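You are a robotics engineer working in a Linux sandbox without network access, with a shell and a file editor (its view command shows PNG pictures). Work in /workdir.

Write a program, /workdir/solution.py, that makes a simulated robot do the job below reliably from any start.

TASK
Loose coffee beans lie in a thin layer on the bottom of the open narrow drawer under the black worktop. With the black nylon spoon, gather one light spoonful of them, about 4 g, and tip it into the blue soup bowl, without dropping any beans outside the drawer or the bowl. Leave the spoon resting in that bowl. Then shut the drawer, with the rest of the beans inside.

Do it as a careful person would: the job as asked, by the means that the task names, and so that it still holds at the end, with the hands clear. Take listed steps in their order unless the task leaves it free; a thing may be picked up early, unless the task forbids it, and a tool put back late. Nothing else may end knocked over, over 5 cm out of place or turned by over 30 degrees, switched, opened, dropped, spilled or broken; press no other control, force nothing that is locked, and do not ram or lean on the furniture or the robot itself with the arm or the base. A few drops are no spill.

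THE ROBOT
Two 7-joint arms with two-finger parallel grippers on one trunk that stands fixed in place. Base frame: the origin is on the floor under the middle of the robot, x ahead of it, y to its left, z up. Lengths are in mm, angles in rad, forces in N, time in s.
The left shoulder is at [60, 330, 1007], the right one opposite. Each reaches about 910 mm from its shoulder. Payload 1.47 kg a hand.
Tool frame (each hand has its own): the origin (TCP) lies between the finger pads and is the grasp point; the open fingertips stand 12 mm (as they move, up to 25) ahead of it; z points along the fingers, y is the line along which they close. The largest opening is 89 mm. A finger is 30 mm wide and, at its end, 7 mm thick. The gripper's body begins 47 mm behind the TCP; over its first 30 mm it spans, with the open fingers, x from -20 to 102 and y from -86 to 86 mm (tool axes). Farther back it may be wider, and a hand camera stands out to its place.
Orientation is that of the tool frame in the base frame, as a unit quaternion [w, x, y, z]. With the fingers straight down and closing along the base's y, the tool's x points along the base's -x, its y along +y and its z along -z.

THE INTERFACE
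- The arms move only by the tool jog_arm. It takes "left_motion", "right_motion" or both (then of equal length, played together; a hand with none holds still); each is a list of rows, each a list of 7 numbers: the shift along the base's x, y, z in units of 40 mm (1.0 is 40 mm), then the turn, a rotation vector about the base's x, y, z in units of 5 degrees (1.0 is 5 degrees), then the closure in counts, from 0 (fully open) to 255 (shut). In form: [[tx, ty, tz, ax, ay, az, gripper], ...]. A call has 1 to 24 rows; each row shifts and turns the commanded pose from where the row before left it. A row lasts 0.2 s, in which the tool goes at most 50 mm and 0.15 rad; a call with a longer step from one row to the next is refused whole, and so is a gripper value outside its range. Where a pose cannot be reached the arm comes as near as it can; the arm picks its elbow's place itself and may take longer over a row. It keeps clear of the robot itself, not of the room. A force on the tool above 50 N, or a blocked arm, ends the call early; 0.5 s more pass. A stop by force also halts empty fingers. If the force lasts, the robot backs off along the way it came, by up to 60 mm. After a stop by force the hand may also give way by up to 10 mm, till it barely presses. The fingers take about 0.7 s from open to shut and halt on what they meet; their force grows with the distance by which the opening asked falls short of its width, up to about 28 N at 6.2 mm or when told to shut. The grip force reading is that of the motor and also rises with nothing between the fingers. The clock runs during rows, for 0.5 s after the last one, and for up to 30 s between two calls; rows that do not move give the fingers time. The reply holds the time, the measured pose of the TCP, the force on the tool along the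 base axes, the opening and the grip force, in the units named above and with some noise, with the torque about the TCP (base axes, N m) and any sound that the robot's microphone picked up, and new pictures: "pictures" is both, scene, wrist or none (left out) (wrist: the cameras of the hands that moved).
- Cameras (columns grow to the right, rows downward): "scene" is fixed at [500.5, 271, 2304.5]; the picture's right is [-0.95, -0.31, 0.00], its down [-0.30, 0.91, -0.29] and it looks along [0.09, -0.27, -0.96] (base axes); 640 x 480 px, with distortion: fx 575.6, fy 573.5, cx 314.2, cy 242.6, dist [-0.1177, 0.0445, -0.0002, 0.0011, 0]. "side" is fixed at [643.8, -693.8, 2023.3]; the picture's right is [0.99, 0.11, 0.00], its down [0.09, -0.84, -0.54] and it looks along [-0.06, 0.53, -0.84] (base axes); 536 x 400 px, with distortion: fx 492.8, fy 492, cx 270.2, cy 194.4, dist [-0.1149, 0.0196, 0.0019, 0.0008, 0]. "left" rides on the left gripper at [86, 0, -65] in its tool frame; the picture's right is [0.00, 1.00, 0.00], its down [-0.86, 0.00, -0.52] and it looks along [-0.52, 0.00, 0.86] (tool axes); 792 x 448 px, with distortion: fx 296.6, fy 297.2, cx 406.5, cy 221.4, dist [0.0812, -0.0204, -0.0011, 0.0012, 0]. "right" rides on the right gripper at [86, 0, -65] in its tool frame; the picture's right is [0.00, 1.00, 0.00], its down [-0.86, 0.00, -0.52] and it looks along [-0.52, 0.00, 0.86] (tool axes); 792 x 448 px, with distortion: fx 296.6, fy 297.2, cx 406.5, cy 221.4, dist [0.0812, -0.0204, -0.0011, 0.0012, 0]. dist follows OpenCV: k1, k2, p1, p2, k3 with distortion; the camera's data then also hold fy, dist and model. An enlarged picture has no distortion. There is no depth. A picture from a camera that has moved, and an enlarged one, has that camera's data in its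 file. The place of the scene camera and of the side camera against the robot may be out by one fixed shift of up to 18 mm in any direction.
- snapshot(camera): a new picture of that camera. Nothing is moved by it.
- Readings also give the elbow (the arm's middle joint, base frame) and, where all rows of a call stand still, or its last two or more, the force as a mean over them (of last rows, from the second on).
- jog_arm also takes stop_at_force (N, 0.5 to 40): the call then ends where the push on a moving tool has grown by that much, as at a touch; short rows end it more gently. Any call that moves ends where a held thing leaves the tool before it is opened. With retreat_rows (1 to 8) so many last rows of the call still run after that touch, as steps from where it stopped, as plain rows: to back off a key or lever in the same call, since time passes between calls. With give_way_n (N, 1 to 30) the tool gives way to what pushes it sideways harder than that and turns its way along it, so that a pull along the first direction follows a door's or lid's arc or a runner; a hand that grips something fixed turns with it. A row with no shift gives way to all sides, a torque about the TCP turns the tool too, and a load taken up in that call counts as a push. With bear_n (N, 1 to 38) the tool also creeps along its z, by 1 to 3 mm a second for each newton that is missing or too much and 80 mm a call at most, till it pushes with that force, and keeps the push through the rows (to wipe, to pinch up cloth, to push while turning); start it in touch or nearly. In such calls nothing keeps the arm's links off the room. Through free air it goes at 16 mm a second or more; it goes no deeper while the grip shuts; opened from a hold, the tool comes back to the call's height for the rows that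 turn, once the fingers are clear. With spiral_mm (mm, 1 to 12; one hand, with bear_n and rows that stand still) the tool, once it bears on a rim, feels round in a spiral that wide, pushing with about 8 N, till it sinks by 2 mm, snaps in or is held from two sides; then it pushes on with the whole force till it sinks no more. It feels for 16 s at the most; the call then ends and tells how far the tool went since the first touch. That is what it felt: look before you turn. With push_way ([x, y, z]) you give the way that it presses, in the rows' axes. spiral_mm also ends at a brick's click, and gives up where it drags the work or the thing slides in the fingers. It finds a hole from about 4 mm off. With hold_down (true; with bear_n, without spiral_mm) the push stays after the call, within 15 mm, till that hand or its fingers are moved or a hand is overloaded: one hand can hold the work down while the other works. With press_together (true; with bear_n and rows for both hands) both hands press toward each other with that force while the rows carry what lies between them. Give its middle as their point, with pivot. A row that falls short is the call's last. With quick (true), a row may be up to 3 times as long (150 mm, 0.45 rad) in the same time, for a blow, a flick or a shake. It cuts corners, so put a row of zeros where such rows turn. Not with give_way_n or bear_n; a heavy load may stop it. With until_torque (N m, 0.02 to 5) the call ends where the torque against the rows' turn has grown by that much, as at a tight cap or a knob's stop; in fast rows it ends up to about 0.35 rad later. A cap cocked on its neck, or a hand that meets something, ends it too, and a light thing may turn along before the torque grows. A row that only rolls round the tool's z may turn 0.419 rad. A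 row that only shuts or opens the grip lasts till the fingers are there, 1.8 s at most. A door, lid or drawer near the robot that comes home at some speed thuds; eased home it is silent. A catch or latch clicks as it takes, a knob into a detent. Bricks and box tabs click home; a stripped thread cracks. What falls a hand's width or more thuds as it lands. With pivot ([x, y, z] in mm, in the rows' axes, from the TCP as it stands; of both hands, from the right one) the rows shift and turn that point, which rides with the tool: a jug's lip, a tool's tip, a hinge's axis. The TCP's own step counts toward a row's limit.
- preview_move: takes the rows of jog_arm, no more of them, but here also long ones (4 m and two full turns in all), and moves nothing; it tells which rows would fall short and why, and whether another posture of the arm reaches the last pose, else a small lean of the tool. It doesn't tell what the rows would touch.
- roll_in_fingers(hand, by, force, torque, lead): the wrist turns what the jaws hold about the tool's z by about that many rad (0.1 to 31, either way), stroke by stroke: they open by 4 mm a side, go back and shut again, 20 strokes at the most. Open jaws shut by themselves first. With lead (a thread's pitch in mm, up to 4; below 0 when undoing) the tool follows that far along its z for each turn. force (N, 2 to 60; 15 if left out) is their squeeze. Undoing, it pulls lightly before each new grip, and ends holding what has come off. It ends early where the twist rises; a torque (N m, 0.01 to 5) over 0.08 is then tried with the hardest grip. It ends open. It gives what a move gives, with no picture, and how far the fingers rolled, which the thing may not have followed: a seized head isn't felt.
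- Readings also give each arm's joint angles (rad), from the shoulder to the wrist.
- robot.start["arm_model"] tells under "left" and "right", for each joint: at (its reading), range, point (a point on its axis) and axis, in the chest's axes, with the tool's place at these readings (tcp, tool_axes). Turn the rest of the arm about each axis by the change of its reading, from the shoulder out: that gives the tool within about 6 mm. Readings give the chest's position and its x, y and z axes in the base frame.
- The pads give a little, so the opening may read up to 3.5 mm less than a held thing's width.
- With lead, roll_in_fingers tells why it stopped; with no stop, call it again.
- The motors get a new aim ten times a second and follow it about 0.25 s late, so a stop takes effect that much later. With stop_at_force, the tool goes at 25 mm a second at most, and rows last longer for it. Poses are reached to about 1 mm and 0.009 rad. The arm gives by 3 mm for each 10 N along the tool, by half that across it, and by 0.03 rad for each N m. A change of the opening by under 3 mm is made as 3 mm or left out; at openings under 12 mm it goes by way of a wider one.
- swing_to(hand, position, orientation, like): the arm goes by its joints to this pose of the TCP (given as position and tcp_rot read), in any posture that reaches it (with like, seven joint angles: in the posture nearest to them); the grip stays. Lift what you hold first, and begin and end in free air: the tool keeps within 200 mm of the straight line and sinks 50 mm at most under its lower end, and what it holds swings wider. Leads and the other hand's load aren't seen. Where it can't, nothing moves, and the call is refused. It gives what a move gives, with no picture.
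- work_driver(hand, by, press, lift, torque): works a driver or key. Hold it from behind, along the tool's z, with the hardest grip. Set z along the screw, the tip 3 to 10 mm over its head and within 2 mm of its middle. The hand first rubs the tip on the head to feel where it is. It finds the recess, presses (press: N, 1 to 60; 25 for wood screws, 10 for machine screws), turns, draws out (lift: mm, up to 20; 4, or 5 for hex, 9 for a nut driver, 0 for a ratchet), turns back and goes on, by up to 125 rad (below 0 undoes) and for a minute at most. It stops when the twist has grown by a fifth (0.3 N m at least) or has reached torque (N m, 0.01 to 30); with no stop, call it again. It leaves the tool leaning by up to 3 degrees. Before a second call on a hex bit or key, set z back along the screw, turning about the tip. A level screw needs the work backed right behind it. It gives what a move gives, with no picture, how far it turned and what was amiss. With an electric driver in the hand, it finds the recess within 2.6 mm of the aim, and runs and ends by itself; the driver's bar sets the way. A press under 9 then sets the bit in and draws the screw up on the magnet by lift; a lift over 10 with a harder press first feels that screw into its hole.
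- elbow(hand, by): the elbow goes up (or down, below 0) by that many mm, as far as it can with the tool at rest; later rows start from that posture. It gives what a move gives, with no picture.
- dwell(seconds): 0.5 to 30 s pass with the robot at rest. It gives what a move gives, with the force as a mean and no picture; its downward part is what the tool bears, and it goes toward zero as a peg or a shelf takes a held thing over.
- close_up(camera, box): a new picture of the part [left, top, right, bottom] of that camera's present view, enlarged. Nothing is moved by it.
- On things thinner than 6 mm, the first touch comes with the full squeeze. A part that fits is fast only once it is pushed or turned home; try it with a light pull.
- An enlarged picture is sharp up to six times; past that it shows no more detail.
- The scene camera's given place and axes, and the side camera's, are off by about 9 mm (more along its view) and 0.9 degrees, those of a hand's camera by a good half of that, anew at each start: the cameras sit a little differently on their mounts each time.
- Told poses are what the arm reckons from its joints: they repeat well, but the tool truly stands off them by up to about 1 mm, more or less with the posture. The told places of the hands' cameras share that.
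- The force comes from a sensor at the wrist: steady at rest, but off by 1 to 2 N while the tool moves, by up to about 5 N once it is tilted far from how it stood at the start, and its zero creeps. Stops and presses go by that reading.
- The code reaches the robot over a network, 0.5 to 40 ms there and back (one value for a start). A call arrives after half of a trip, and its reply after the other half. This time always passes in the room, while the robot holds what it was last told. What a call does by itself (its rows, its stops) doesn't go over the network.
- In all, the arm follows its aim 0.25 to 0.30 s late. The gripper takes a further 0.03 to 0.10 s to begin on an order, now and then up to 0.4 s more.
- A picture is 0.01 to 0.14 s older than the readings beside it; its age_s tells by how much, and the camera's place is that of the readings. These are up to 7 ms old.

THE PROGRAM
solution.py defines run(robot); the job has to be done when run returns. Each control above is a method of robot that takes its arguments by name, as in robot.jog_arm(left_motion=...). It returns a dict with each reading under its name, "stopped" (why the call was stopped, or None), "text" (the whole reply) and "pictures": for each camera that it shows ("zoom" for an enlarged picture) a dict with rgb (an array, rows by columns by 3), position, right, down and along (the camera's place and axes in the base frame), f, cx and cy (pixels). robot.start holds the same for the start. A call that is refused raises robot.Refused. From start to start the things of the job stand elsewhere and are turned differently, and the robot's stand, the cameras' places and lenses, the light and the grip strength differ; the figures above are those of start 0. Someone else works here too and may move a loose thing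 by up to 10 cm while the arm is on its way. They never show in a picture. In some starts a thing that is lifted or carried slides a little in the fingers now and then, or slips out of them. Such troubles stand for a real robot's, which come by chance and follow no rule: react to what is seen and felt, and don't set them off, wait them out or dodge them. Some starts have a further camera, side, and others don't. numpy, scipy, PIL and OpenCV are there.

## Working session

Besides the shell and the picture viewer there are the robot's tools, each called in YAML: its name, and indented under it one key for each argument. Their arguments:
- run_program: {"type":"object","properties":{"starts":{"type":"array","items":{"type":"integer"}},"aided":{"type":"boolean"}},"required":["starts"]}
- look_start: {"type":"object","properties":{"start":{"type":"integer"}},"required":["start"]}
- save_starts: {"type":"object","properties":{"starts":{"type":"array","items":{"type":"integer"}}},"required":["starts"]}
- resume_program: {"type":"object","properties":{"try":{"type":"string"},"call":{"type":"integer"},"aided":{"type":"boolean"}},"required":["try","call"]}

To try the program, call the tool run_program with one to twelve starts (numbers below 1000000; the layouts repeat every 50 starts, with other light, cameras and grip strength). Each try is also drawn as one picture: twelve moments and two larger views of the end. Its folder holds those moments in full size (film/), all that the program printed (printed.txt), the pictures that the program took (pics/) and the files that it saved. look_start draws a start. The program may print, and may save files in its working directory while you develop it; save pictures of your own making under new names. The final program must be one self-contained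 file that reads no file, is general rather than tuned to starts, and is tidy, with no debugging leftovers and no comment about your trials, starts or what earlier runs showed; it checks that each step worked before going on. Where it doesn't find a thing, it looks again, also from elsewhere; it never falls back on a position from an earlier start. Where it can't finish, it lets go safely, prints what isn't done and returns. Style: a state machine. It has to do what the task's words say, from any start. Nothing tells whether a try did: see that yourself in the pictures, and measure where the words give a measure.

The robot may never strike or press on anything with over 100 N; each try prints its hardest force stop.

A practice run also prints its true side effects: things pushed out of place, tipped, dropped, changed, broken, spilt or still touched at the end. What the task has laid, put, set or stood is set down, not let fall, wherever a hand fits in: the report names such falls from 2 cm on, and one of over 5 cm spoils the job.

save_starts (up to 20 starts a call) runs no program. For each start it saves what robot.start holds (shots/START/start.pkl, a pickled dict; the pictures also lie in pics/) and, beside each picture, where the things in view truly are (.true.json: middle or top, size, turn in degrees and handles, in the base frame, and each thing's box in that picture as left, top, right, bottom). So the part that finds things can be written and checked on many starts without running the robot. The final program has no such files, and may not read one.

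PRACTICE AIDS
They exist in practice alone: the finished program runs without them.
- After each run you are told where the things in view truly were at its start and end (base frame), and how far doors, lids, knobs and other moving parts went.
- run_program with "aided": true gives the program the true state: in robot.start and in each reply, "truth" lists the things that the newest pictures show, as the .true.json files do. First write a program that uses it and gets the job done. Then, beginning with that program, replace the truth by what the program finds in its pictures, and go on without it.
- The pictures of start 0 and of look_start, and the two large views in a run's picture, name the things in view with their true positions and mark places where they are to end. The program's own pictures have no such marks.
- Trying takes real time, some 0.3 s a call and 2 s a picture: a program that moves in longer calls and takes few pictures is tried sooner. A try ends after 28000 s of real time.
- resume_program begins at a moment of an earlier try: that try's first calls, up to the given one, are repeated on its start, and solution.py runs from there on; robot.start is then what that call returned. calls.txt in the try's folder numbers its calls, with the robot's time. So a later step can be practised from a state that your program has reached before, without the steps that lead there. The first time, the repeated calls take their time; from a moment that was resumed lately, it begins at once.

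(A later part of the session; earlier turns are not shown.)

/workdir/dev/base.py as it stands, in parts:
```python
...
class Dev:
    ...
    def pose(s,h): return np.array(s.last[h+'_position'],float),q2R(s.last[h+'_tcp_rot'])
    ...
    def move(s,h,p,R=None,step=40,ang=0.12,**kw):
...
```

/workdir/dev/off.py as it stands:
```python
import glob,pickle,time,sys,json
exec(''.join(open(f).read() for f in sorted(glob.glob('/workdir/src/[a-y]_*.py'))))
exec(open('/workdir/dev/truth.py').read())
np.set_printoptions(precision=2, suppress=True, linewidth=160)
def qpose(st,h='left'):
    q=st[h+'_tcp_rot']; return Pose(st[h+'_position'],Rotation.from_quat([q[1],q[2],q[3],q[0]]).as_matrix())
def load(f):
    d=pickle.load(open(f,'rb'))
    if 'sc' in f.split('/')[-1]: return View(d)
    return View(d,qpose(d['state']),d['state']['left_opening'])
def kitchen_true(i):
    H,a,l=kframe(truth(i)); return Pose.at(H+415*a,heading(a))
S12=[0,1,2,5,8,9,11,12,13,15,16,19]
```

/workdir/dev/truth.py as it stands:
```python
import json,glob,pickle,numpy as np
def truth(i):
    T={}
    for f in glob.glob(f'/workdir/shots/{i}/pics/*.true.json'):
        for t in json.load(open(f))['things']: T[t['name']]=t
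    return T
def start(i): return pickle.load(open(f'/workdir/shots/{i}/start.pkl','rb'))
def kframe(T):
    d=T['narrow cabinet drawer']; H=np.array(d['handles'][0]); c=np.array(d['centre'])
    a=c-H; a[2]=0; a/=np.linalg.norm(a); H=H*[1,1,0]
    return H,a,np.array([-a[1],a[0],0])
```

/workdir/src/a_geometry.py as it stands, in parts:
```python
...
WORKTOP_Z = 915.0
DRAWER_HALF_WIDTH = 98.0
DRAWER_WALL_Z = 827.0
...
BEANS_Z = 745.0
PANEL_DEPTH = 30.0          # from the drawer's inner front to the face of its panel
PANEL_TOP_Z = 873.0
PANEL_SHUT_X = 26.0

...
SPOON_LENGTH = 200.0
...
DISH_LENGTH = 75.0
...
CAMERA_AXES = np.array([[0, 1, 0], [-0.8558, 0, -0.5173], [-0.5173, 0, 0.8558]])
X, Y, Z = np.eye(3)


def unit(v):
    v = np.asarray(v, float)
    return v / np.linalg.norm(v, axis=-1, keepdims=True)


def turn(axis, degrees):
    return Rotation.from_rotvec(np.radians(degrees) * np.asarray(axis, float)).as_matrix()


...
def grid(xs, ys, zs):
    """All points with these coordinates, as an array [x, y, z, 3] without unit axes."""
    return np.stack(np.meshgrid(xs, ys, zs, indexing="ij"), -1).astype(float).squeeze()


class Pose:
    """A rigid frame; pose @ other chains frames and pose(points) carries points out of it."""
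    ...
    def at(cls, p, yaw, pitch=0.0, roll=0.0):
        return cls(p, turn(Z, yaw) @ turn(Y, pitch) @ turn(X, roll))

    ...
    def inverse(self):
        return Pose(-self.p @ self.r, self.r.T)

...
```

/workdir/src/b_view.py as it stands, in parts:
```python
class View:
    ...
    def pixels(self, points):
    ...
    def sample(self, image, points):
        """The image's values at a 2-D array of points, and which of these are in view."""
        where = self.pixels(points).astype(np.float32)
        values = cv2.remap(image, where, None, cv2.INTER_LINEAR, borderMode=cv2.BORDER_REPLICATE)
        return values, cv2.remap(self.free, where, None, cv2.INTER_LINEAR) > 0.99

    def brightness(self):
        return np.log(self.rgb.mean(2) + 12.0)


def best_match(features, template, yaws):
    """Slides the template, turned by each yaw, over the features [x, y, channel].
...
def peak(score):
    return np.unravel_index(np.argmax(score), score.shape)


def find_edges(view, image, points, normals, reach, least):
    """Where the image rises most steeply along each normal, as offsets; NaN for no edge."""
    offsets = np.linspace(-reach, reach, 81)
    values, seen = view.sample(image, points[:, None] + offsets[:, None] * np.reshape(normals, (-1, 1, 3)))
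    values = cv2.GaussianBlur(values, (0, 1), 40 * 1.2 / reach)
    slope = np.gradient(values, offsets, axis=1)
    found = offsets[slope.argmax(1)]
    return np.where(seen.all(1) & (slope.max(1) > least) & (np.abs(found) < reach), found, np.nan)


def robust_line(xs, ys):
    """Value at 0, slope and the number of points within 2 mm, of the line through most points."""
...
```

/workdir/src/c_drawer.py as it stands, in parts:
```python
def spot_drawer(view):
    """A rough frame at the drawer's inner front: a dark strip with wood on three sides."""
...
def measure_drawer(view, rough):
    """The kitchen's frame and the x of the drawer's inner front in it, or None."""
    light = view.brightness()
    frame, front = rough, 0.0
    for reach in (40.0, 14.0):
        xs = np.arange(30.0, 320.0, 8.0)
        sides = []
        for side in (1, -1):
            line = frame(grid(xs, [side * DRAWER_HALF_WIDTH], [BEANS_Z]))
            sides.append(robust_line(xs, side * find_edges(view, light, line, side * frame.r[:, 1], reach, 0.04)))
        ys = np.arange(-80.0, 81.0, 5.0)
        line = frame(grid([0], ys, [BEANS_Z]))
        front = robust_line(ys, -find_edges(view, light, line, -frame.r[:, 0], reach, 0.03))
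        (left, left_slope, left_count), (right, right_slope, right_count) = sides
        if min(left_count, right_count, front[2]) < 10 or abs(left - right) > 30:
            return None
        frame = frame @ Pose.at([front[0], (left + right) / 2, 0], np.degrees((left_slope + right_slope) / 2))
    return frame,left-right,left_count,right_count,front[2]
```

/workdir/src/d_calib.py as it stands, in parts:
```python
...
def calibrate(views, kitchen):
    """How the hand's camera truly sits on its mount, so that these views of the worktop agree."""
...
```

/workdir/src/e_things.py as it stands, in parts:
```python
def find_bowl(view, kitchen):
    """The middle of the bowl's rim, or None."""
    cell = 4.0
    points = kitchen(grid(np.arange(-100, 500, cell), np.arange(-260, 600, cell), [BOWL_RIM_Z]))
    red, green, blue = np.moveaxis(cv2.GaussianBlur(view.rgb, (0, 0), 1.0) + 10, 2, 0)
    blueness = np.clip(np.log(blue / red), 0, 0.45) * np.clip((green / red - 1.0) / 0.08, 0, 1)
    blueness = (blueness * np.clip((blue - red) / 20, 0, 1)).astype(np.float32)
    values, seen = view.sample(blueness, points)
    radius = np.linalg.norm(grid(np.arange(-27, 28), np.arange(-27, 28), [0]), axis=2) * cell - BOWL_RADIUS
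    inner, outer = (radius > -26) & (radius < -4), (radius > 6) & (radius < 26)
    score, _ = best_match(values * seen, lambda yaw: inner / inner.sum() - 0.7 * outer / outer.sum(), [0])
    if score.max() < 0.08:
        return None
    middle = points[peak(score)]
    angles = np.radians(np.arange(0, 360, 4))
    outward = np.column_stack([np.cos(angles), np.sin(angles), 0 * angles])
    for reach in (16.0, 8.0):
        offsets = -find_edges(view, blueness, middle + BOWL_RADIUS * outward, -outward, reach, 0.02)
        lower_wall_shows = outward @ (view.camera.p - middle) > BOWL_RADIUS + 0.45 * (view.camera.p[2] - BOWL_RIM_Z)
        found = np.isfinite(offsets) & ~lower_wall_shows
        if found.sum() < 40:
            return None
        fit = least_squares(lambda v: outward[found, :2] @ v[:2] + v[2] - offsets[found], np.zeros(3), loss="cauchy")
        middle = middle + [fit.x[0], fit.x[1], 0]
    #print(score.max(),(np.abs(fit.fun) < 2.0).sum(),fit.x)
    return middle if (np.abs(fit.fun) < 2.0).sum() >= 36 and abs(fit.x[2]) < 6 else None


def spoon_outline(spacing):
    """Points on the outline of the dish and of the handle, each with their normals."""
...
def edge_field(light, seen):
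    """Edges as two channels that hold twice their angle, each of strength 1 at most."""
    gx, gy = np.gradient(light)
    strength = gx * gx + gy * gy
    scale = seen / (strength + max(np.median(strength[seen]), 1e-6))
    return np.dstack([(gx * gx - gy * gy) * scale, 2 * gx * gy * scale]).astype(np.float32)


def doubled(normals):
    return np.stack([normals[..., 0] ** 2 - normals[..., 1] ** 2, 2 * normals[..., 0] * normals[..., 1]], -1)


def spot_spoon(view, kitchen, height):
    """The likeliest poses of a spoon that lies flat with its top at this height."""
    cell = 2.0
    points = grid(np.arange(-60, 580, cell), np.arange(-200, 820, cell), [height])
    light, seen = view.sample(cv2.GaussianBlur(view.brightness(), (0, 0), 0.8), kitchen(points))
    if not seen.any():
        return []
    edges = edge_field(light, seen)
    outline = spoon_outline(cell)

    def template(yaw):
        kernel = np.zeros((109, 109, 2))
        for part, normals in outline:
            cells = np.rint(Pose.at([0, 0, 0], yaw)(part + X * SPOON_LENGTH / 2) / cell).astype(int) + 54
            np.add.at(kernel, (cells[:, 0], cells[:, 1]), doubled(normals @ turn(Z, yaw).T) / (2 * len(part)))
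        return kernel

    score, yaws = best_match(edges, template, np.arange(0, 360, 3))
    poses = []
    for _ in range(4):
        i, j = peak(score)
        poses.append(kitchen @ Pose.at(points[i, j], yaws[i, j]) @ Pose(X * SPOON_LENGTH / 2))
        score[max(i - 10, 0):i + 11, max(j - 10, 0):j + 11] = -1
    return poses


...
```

View /tmp/m.png

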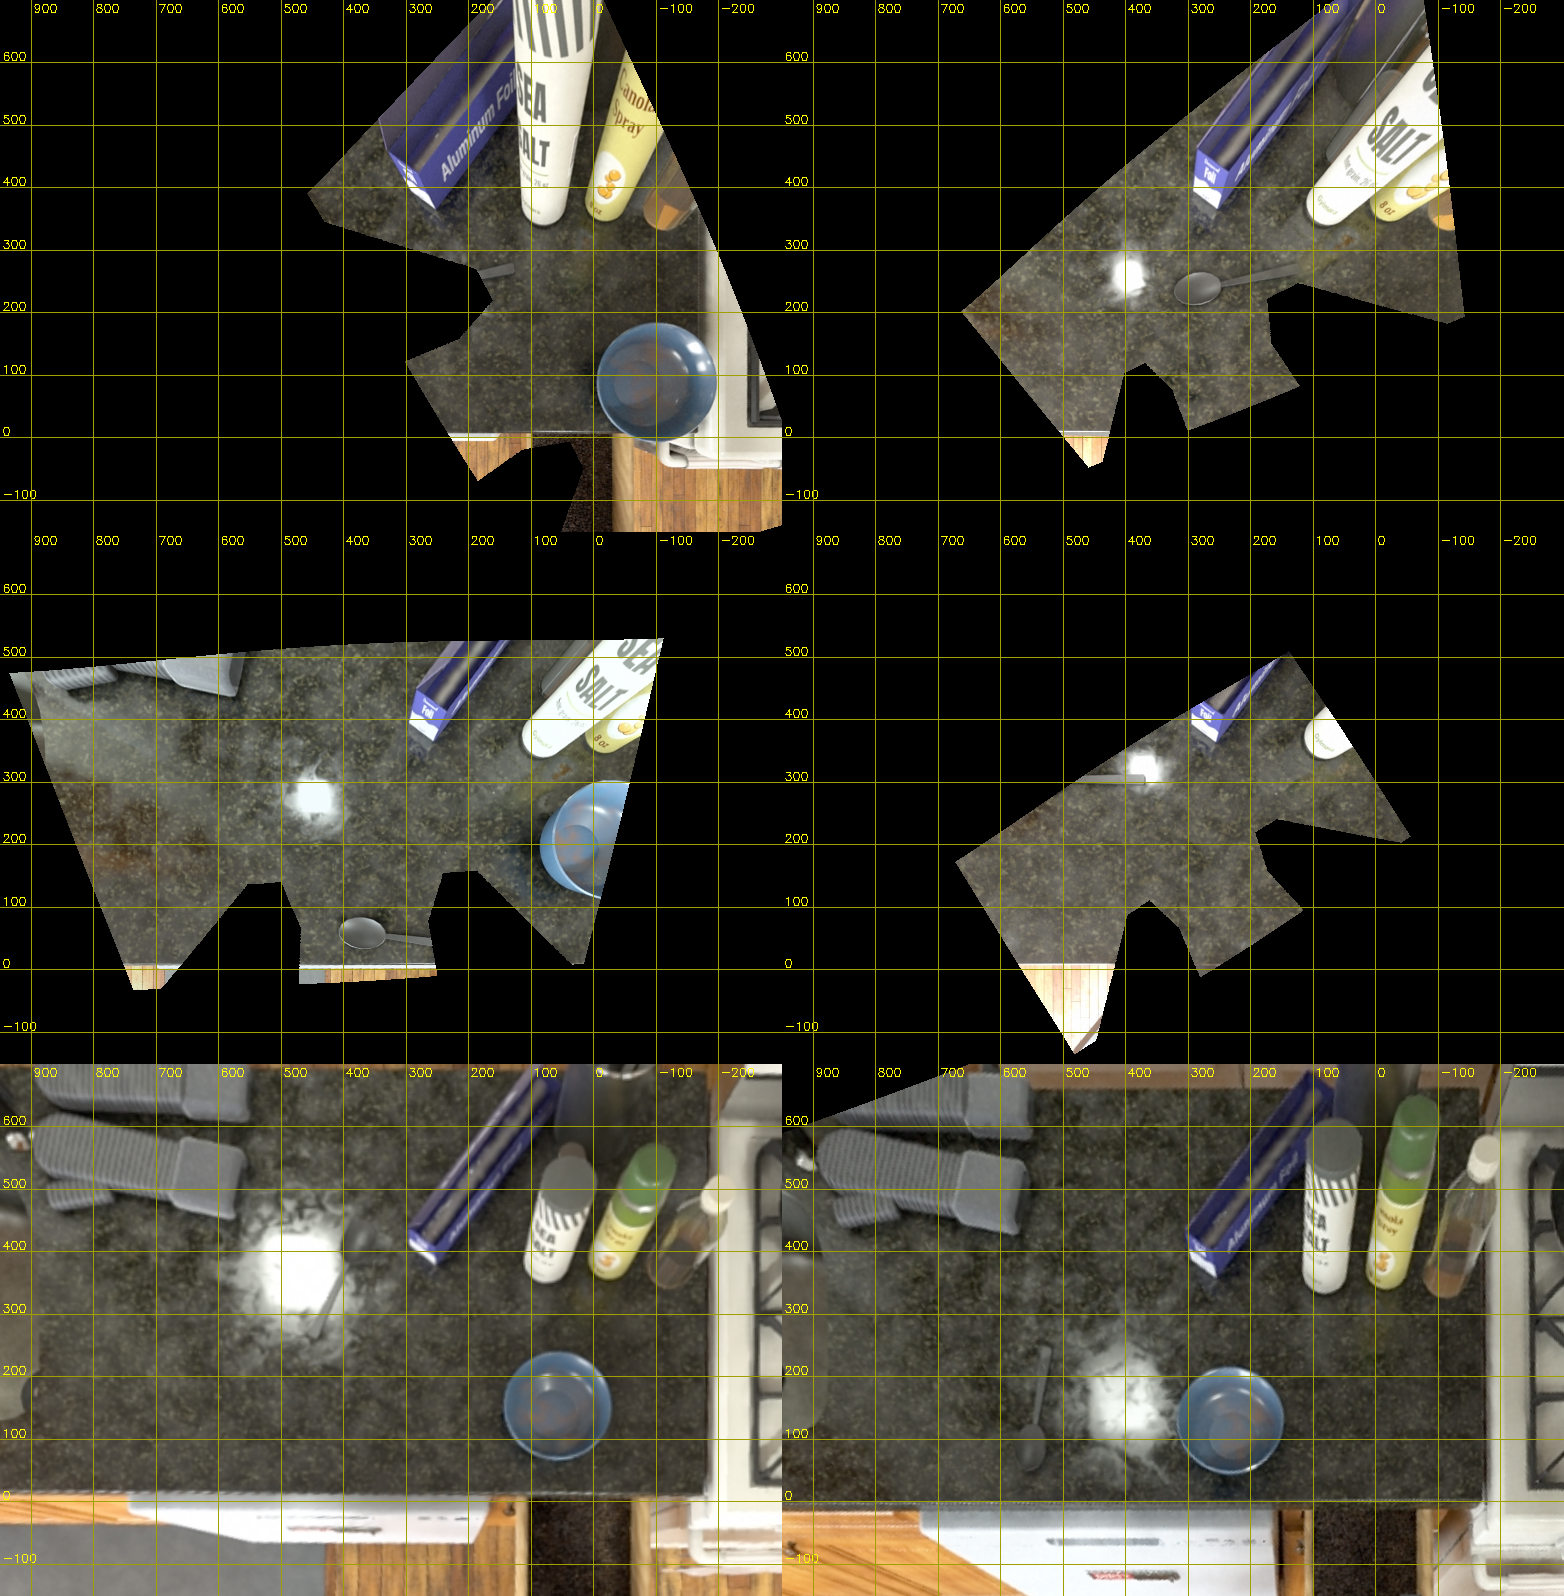

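```bash
cd /workdir; grep -h -i -A6 "fall short" runs/*/printed.txt | cut -c1-420 | head -30; grep -h "STOP" runs/*/printed.txt | cut -c1-300 | sort | uniq | head; cat runs/012_start0/calls.txt | cut -c1-200 | head -20; cat runs/012_start0/printed.txt | cut -c1-250; python3 -c "
import pickle; s=pickle.load(open('shots/0/start.pkl','rb')); print(s.keys()); print(s['arm_model']['left']); print({k:v for k,v in s['pictures']['left'].items() if k!='rgb'})"; cat dev/e5.py | head -40
```

```text
{'stopped': None, 'text': 'left hand would fall short: row 2 (row 2: the arm is stretched; short by 306.0 mm and 0.0 rad; no clear posture reaches the last pose from here)', 'left hand would fall short': 'row 2 (row 2: the arm is stretched; short by 306.0 mm and 0.0 rad; no clear posture reaches the last pose from here)', 'truth': [{'name': 'nylon spoon', 'centre': [781.0, 243.0, 919.0], 'size': [50.0, 200.0, 8.0], '
move left [760.93 220.71 989.  ] err [ 0.17 -1.31  1.1 ] 0.13 F [0.3, -0.4, 0.7] t 5.1
move left [742.86 200.64 973.2 ] err [-0.26  0.36 -1.6 ] 0.16 F [0.6, 0.4, 0.0] t 7.1
grip 150 37.2 0.0
move left [742.86 200.64 949.2 ] err [ 0.44 -0.24  2.4 ] 0.19 F [0.3, -0.2, 0.5] t 9.9
STOP stopped in row 12 (left hand): the force on the tool changed by as much as was asked; the commanded pose now lies on the row's line, as far along as the tool got
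move left [742.86 200.64 935.2 ] err [ 0.54 -0.34  8.2 ] 0.35 F [0.7, 0.1, 1.1] t 12.9
--
right hand would fall short: row 11, 12, 13, 14 (row 11: the arm would meet the robot's body; short by 11.0 mm and 0.052 rad; another posture of the arm reaches the last pose)
move right [ 540.16 -207.6   999.08] err [-51.56 -50.2   55.52] 22.13 F [0.1, 1.3, -1.0] [-0.15, 0.04, 0.02] t 21.6
move left [ 382.34   51.64 1070.85] err [-1.14  0.66 -0.45] 0.68 F [0.5, -0.2, -0.4] [0.02, 0.07, 0.03] t 24.1
move left [ 303.61 -105.44  978.14] err [1.09 1.14 0.16] 0.45 F [0.1, -0.1, -0.2] [0.01, 0.03, 0.02] t 26.4
move left [ 303.61 -105.44  853.14] err [0.99 0.54 0.46] 0.56 F [0.2, -0.2, -0.5] [0.02, 0.02, 0.03] t 28.0
move left [ 303.61 -105.44  838.14] err [0.09 0.34 0.66] 0.56 F [0.0, -0.1, 0.0] [0.01, 0.03, 0.03] t 30.4
760 [0.1, 0.0, 0.0] [0.0, 0.01, -0.02] [-0.01, 0.04, 0.02] {'name': 'nylon spoon', 'centre': [346.0, -102.0, 795.0], 'size': [50.0, 200.0, 8.0], 'yaw': -85.0, 'tilt': 22, 'foot_top_z': [754.0, 836.0]}
STOP stopped in row 10 (left hand): the force on the tool passed its limit at 50 N (the readings are from after the stop); the commanded pose is now the measured one
STOP stopped in row 12 (left hand): the force on the tool changed by as much as was asked; the commanded pose now lies on the row's line, as far along as the tool got
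1 2.4 s jog_arm
2 5.4 s swing_to
3 6.4 s dwell
4 6.4 s snapshot
5 6.4 s snapshot
6 9.7 s swing_to
7 10.7 s dwell
8 10.7 s snapshot
9 13.2 s swing_to
10 14.2 s dwell
11 14.2 s snapshot
12 17.4 s swing_to
13 18.4 s dwell
14 18.4 s snapshot
move right [ 280 -540 1270] err [ 0.3 -0.2 -0.4] 0.39 F [-0.1, 0.3, -0.2] [-0.04, -0.02, 0.0] t 2.4
v0 [[ 1.18  0.26 -0.01  1.57 -0.56  1.2   1.46]] [0.]
swing left [ 387.05 -169.33 1056.89] [-0.25 -0.47  0.01] None [1.155, 0.26, 0.021, 1.571, -0.569, 1.204, 1.47] 5.4
v1 [[ 0.31  0.36  0.15  1.43  0.37  0.67 -0.77]] [0.]
swing left [ 693.97   -8.3  1129.21] [0.23 0.1  0.19] None [0.262, 0.361, 0.211, 1.435, 0.342, 0.668, -0.757] 9.7
v2 [[ 0.09  0.34  0.01  1.33 -0.    0.89  0.  ]] [0.]
swing left [ 749.93  263.18 1143.62] [-0.13 -0.78 -0.92] None [0.093, 0.333, 0.007, 1.342, 0.0, 0.885, -0.003] 13.2
v3 [[ 0.47  0.31 -0.14  1.62 -0.71  0.71  1.45]] [0.]
swing left [ 724.07  166.18 1071.21] [-0.27  0.82 -0.01] None [0.487, 0.307, -0.162, 1.623, -0.693, 0.703, 1.438] 17.4
dict_keys(['stopped', 'text', 't', 'left_position', 'left_tcp_rot', 'left_contact_force', 'left_torque', 'left_opening', 'left_grasp_force', 'left_joint angles', 'left_elbow', 'right_position', 'right_tcp_rot', 'right_contact_force', 'right_torque', 'right_opening', 'right_grasp_force', 'right_joint angles', 'right_elbow', 'chest position', 'chest axes', 'pictures', 'arm_model'])
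{'at': [-0.68539, -0.05742, 0.12601, 1.2439, 0.00733, 1.95302, 2.58448], 'range': [[-3.05433, 3.05433], [-2.02458, 2.05949], [-3.05433, 3.05433], [-0.05236, 3.15905], [-3.05433, 3.05433], [-1.65806, 3.10669], [-3.05433, 3.05433]], 'point': [[60.0, 330.0, 0.0], [60.0, 330.0, 0.0], [47.0, 319.3, 292.5], [91.4, 347.1, 295.5], [336.7, 499.0, 495.7], [336.7, 499.0, 495.7], [401.3, 539.3, 398.8]], 'axis': [[0.0, 0.0, -1.0], [-0.6329, 0.7742, 0.0], [0.0445, 0.0364, -0.9983], [-0.5307, 0.8475, 0.0072], [-0.7873, -0.4898, -0.3746], [-0.5284, 0.849, 0.0005], [-0.0012, -0.0013, 1.0]], 'slides': [False, False, False, False, False, False, False], 'tcp': [401.5, 539.5, 249.0], 'tool_axes': [[-1.0, 0.0004, -0.0012], [0.0004, 1.0, 0.0013], [0.0012, 0.0013, -1.0]]}
{'position': array([ 314.8,  538.5, 1319.7]), 'right': array([-9.0e-04,  1.0e+00,  1.5e-03]), 'down': array([0.8559, 0.    , 0.5173]), 'along': array([ 0.5173,  0.0017, -0.8559]), 'f': 296.6, 'cx': 406.5, 'cy': 221.4, 'fy': 297.2, 'dist': array([ 0.0812, -0.0204, -0.0011,  0.0012,  0.    ]), 'model': 'radial', 'age_s': 0.034}
def run(robot):
    D=Dev(robot); D.grip['left']=255; D.cmd['left']=tool(380,0,840,0)
    t0=time.time()
    def show(n):
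        D.zoom('left',ZB,n); t=things(D.last).get('nylon spoon'); print(n,t['centre'],t['tilt'],t['foot_top_z'])
    D.move('left',*tool(370,0,880,-15),step=6,ang=0.03); show('h1')
    D.path('left',[tool(370+6*(-1)**k,0,880,-15) for k in range(10)]+[tool(370,0,880,-15)]); show('h2')
    D.path('left',[tool(370+15*(-1)**k,0,880,-15) for k in range(10)]+[tool(370,0,880,-15)]); show('h3')
    D.move('left',*tool(370,0,880,-25),step=6,ang=0.03); show('h4')
    D.move('left',*tool(340,0,780,10),step=10,ang=0.05); show('h5')
    for i,p in enumerate((20,30,40,50)):
        D.move('left',*tool(340,0,770,p),step=10,ang=0.04); show(f'h{6+i}')
    print('wall',time.time()-t0)
```

```bash
cd /workdir; python3 - <<'E'
import re
s=open('src/a_geometry.py').read()
s=s.replace('DRAWER_HALF_WIDTH = 98.0','DRAWER_HALF_WIDTH = 97.0').replace("PANEL_DEPTH = 30.0 ","PANEL_DEPTH = 32.0 ").replace("PANEL_SHUT_X = 26.0","PANEL_SHUT_X = 20.0")
s=s.replace('''X, Y, Z = np.eye(3)
''','''FULL_OPENING = 89.0
X, Y, Z = np.eye(3)


class Trouble(Exception):
    """A step that cannot be finished."""


class SpoonLost(Exception):
    """The spoon has left the fingers."""
''')
s=s.replace('''def turn(axis, degrees):
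    return Rotation.from_rotvec(np.radians(degrees) * np.asarray(axis, float)).as_matrix()''','''def turn(axis, degrees):
    return cv2.Rodrigues(np.radians(degrees) * np.asarray(axis, float))[0]''')
open('src/a_geometry.py','w').write(s)
s=open('src/c_drawer.py').read()
s=s.replace('"""The kitchen\'s frame and the x of the drawer\'s inner front in it, or None."""','"""The exact frame at the drawer\'s inner front, or None."""').replace('frame, front = rough, 0.0','frame = rough').replace('return frame,left-right,left_count,right_count,front[2]','return frame')
s+='''def measure_worktop(views, drawer):
    """The kitchen's frame, from the worktop's edge in views from above it, or None."""
    ys = np.arange(160.0, 760.0, 10.0)
    found = []
    for view in views:
        line = drawer(grid([370], ys, [WORKTOP_Z]))
        offsets = -find_edges(view, view.brightness(), line, -drawer.r[:, 0], 40.0, 0.08)
        value, slope, count = robust_line(ys, offsets)
        if count >= 8 and abs(slope) < 0.03:
            found.append(np.nanmedian(offsets))
    return drawer @ Pose(X * (370 + np.median(found))) if found else None


'''
open('src/c_drawer.py','w').write(s)
s=open('src/e_things.py').read()
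a=s.index('def spot_spoon')
s=s[:a]+'''def spot_spoon(view, kitchen, height, area):
    """The likeliest poses of a spoon that lies flat at this height, with its middle in the area."""
    cell, margin = 2.0, 54
    (near, far), (right, left) = np.array(area) + [-cell * margin, cell * margin]
    points = grid(np.arange(near, far, cell), np.arange(right, left, cell), [height])
    light, seen = view.sample(cv2.GaussianBlur(view.brightness(), (0, 0), 0.8), kitchen(points))
    if not seen.any():
        return []
    features = np.dstack([edge_field(light, seen), busyness(view, kitchen(points))])
    outline = spoon_outline(cell)

    def template(yaw):
        kernel = np.zeros((2 * margin + 1, 2 * margin + 1, 3))
        place = Pose.at([0, 0, 0], yaw) @ Pose(X * SPOON_LENGTH / 2)
        for part, normals in outline:
            i, j = np.rint(place(part) / cell).astype(int).T[:2] + margin
            np.add.at(kernel[..., :2], (i, j), doubled(normals @ place.r.T) / (2 * len(part)))
        i, j = np.rint(place(grid(np.arange(-194, -8, cell), [0], [0])) / cell).astype(int).T[:2] + margin
        kernel[i, j, 2] = -0.5 / len(i)
        return kernel

    score, yaws = (m[margin:-margin, margin:-margin] for m in best_match(features, template, range(0, 360, 3)))
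    poses = []
    for _ in range(3):
        i, j = peak(score)
        poses.append(kitchen @ Pose.at(points[i + margin, j + margin], yaws[i, j]) @ Pose(X * SPOON_LENGTH / 2))
        score[max(i - 10, 0):i + 11, max(j - 10, 0):j + 11] = -9
    return poses


def busyness(view, points):
    """From 0 where the picture is as grey and dim as the spoon to 1 where it is coloured or white."""
    rgb, seen = view.sample(cv2.GaussianBlur(view.rgb, (0, 0), 1.0), points)
    tint = np.log(rgb + 12)
    tint -= np.median(tint[seen], 0)
    return (np.clip((np.ptp(tint, axis=2) - 0.15) / 0.2, 0, 1) * seen).astype(np.float32)


def fit_spoon(view, rough, moves, steps=(1.0, 0.25)):
    """Refines the spoon's pose along three moves, each a function from an amount to a pose.

    Also gives how well the worse of its dish and handle shows, from 0 to 1."""
    outline = spoon_outline(2.5)
    distance = np.linalg.norm(rough(-X * DISH_LENGTH) - view.camera.p)
    around = view.sample(view.free, rough(grid(np.arange(-220, 21, 4), np.arange(-44, 45, 4), [0])))[1]
    if around.mean() < 0.3:
        return rough, 0.0
    near = np.zeros(view.free.shape, np.uint8)
    corners = view.pixels(rough(grid([-250, 50], [-70, 70], [0]).reshape(-1, 3)))
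    cv2.fillConvexPoly(near, cv2.convexHull(corners.astype(np.int32)), 1)
    light = cv2.GaussianBlur(view.brightness(), (0, 0), max(0.8, 0.8 * view.focal[0] / distance))
    edges = np.dstack([edge_field(light, view.free * near > 0), view.free])
    best = rough
    for step in steps:
        options = [[move(step * k) for k in range(-5, 6)] for move in moves]
        trials = [best @ a @ b @ c for a, b, c in itertools.product(*options)]
        places = np.array([trial.p for trial in trials])[:, None]
        spins = np.array([trial.r.T for trial in trials])
        scores = []
        for part, normals in outline:
            where = view.pixels(part @ spins + places)
            along = unit(view.pixels((part + np.cross(Z, normals)) @ spins + places) - where)
            values = cv2.remap(edges, where.astype(np.float32), None, cv2.INTER_LINEAR)
            agreement = (values[..., :2] * doubled(along * [1, -1])).sum((1, 2))
            scores.append(agreement / np.maximum(values[..., 2].sum(1), 0.7 * len(part)))
        choice = np.sum(scores, 0).argmax()
        best = trials[choice]
    return best, float(np.min(scores, 0)[choice])


def turned_about(point, axis, degrees):
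    return Pose(point) @ Pose(r=turn(axis, degrees)) @ Pose(-point)


LYING_MOVES = (lambda k: Pose(1.5 * k * X), lambda k: Pose(1.5 * k * Y),
               lambda k: turned_about(-X * SPOON_LENGTH / 2, Z, 0.8 * k))


def find_spoon(view, kitchen, height, area):
    """The best pose of a lying spoon in this view and its score."""
    fits = [fit_spoon(view, rough, LYING_MOVES) for rough in spot_spoon(view, kitchen, height, area)]
    return max(fits, key=lambda fit: fit[1], default=(None, 0.0))


'''
s=s.replace("    #print(score.max(),(np.abs(fit.fun) < 2.0).sum(),fit.x)\n","")
open('src/e_things.py','w').write(s)
E
sed -i 's/H+415\*a/H+422*a/' dev/off.py
cat > dev/t3.py <<'E'
exec(open('dev/off.py').read())
for i in S12:
    K=kitchen_true(i); T=truth(i)
    V=[load(f'runs/012_start{i}/v{n}.pkl') for n in range(4)]
    t=time.time(); print(i,end=' '); M=calibrate(V[1:],K); t1=time.time()-t
    for v in V: v.camera=v.camera@M
    f,s=spot_drawer(V[0]); m=measure_drawer(V[0],f); k=measure_worktop(V[1:],m); e=K.inverse()@k; print('(%.1f %.1f %.1f)'%(e.p[0],e.p[1],e.yaw),end=' ')
    sp=T['nylon spoon']; S=Pose.at(sp['centre'],sp['yaw']+90)@Pose([100,0,4])
    for v in V[1:]+[load(f'runs/012_start{i}/sc.pkl')]:
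        t=time.time(); p,s=find_spoon(v,K,922,((0,500),(-120,760)))
        e=S.inverse()@p@Pose([-100,0,0]); print(' %.2f (%.1f %.1f %.1f)'%(s,e.p[0]+100,e.p[1],e.yaw),end=' |')
    print()
print(t1,time.time()-t)
E
python3 dev/t3.py
```

```text
0 (2.8 -0.9 -0.1)  0.40 (-160.7 -160.2 87.7) | 0.85 (-0.7 -1.1 0.1) | 0.79 (-1.0 -0.7 -0.3) | 0.65 (11.4 -12.5 -0.3) |
1 Traceback (most recent call last):
  File "/workdir/dev/t3.py", line 7, in <module>
    f,s=spot_drawer(V[0]); m=measure_drawer(V[0],f); k=measure_worktop(V[1:],m); e=K.inverse()@k; print('(%.1f %.1f %.1f)'%(e.p[0],e.p[1],e.yaw),end=' ')
                                                                                   ~~~~~~~~~~~^~
  File "<string>", line 88, in __matmul__
AttributeError: 'NoneType' object has no attribute 'p'
```

```bash
cd /workdir; python3 - <<'E'
s=open('src/b_view.py').read()
s=s.replace('''    slope = np.gradient(values, offsets, axis=1)
    found = offsets[slope.argmax(1)]
    return np.where(seen.all(1) & (slope.max(1) > least) & (np.abs(found) < reach), found, np.nan)
''','''    slope = np.gradient(values, offsets, axis=1) * seen
    steepest = slope.argmax(1)
    inside = cv2.erode(seen.astype(np.uint8), np.ones((1, 7)), borderValue=0)[np.arange(len(seen)), steepest]
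    return np.where((inside > 0) & (slope.max(1) > least), offsets[steepest], np.nan)
''')
open('src/b_view.py','w').write(s)
s=open('src/c_drawer.py').read()
s=s.replace("found.append(np.nanmedian(offsets))","found.append(value + slope * ys[np.abs(offsets - value - slope * ys) < 2].mean())").replace("[370]","[368]").replace("(370 +","(368 +")
open('src/c_drawer.py','w').write(s)
E
python3 dev/t3.py
```

```text
0 (3.3 -0.9 -0.1)  0.40 (-160.7 -160.2 87.7) | 0.85 (-0.7 -1.1 0.1) | 0.79 (-1.0 -0.7 -0.3) | 0.65 (11.4 -12.5 -0.3) |
1 (3.0 1.1 0.1)  0.35 (-345.6 378.9 20.7) | 0.34 (-269.6 -243.0 75.1) | 0.74 (1.4 1.0 -0.3) | 0.53 (9.2 -2.4 0.7) |
2 (1.4 0.5 0.1)  0.35 (-226.5 211.7 21.4) | 0.90 (0.4 -0.1 -0.0) | 0.82 (0.4 0.2 -0.2) | 0.63 (-16.9 -11.7 0.4) |
5 (0.8 3.1 0.2)  0.44 (49.4 -340.8 158.1) | 0.64 (-1.9 2.1 0.1) | 0.95 (-1.9 1.7 0.3) | 0.45 (-6.1 -10.5 -1.3) |
8 (3.6 3.1 0.3)  0.34 (-144.8 -400.8 112.7) | 0.71 (1.8 0.2 0.5) | 0.28 (-173.7 -407.3 84.1) | 0.44 (-2.1 -2.9 -0.5) |
9 (-0.2 1.7 0.2)  0.35 (104.6 -411.4 145.9) | 0.93 (-1.0 0.3 0.1) | 0.34 (210.0 -326.5 105.5) | 0.75 (15.9 -15.6 0.1) |
11 (1.9 0.8 -0.0)  0.60 (-1.0 -0.3 0.2) | 0.47 (-1.2 0.2 -0.2) | 0.86 (-0.3 0.0 -0.4) | 0.69 (14.9 -3.0 1.0) |
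12 (3.1 -0.1 -0.1)  0.37 (273.1 223.5 -63.1) | 0.78 (-0.9 -1.0 0.3) | 0.73 (-1.0 -1.0 0.7) | 0.64 (-3.2 -13.7 -0.5) |
13 (3.0 1.5 0.2)  0.41 (-351.9 -129.0 109.8) | 0.85 (-0.1 -0.2 -0.2) | 0.32 (-42.6 -3.4 -171.0) | 0.67 (-9.6 -17.9 0.0) |
15 (0.3 1.2 0.0)  0.38 (215.4 -236.3 -149.9) | 0.68 (-0.2 -0.1 0.1) | 0.68 (0.6 -0.4 0.5) | 0.38 (13.6 6.3 -1.1) |
16 (3.7 2.2 0.4)  0.36 (-376.1 120.3 62.0) | 0.88 (1.9 -0.4 -0.6) | 0.88 (1.2 -0.4 -0.8) | 0.73 (-10.3 -0.7 -0.8) |
19 (3.7 1.4 0.2)  0.58 (0.0 -0.7 -0.5) | 0.82 (-1.1 0.0 0.3) | 0.40 (-48.5 419.5 80.7) | 0.51 (-4.3 6.2 -0.5) |
0.25952744483947754 3.8354811668395996
```

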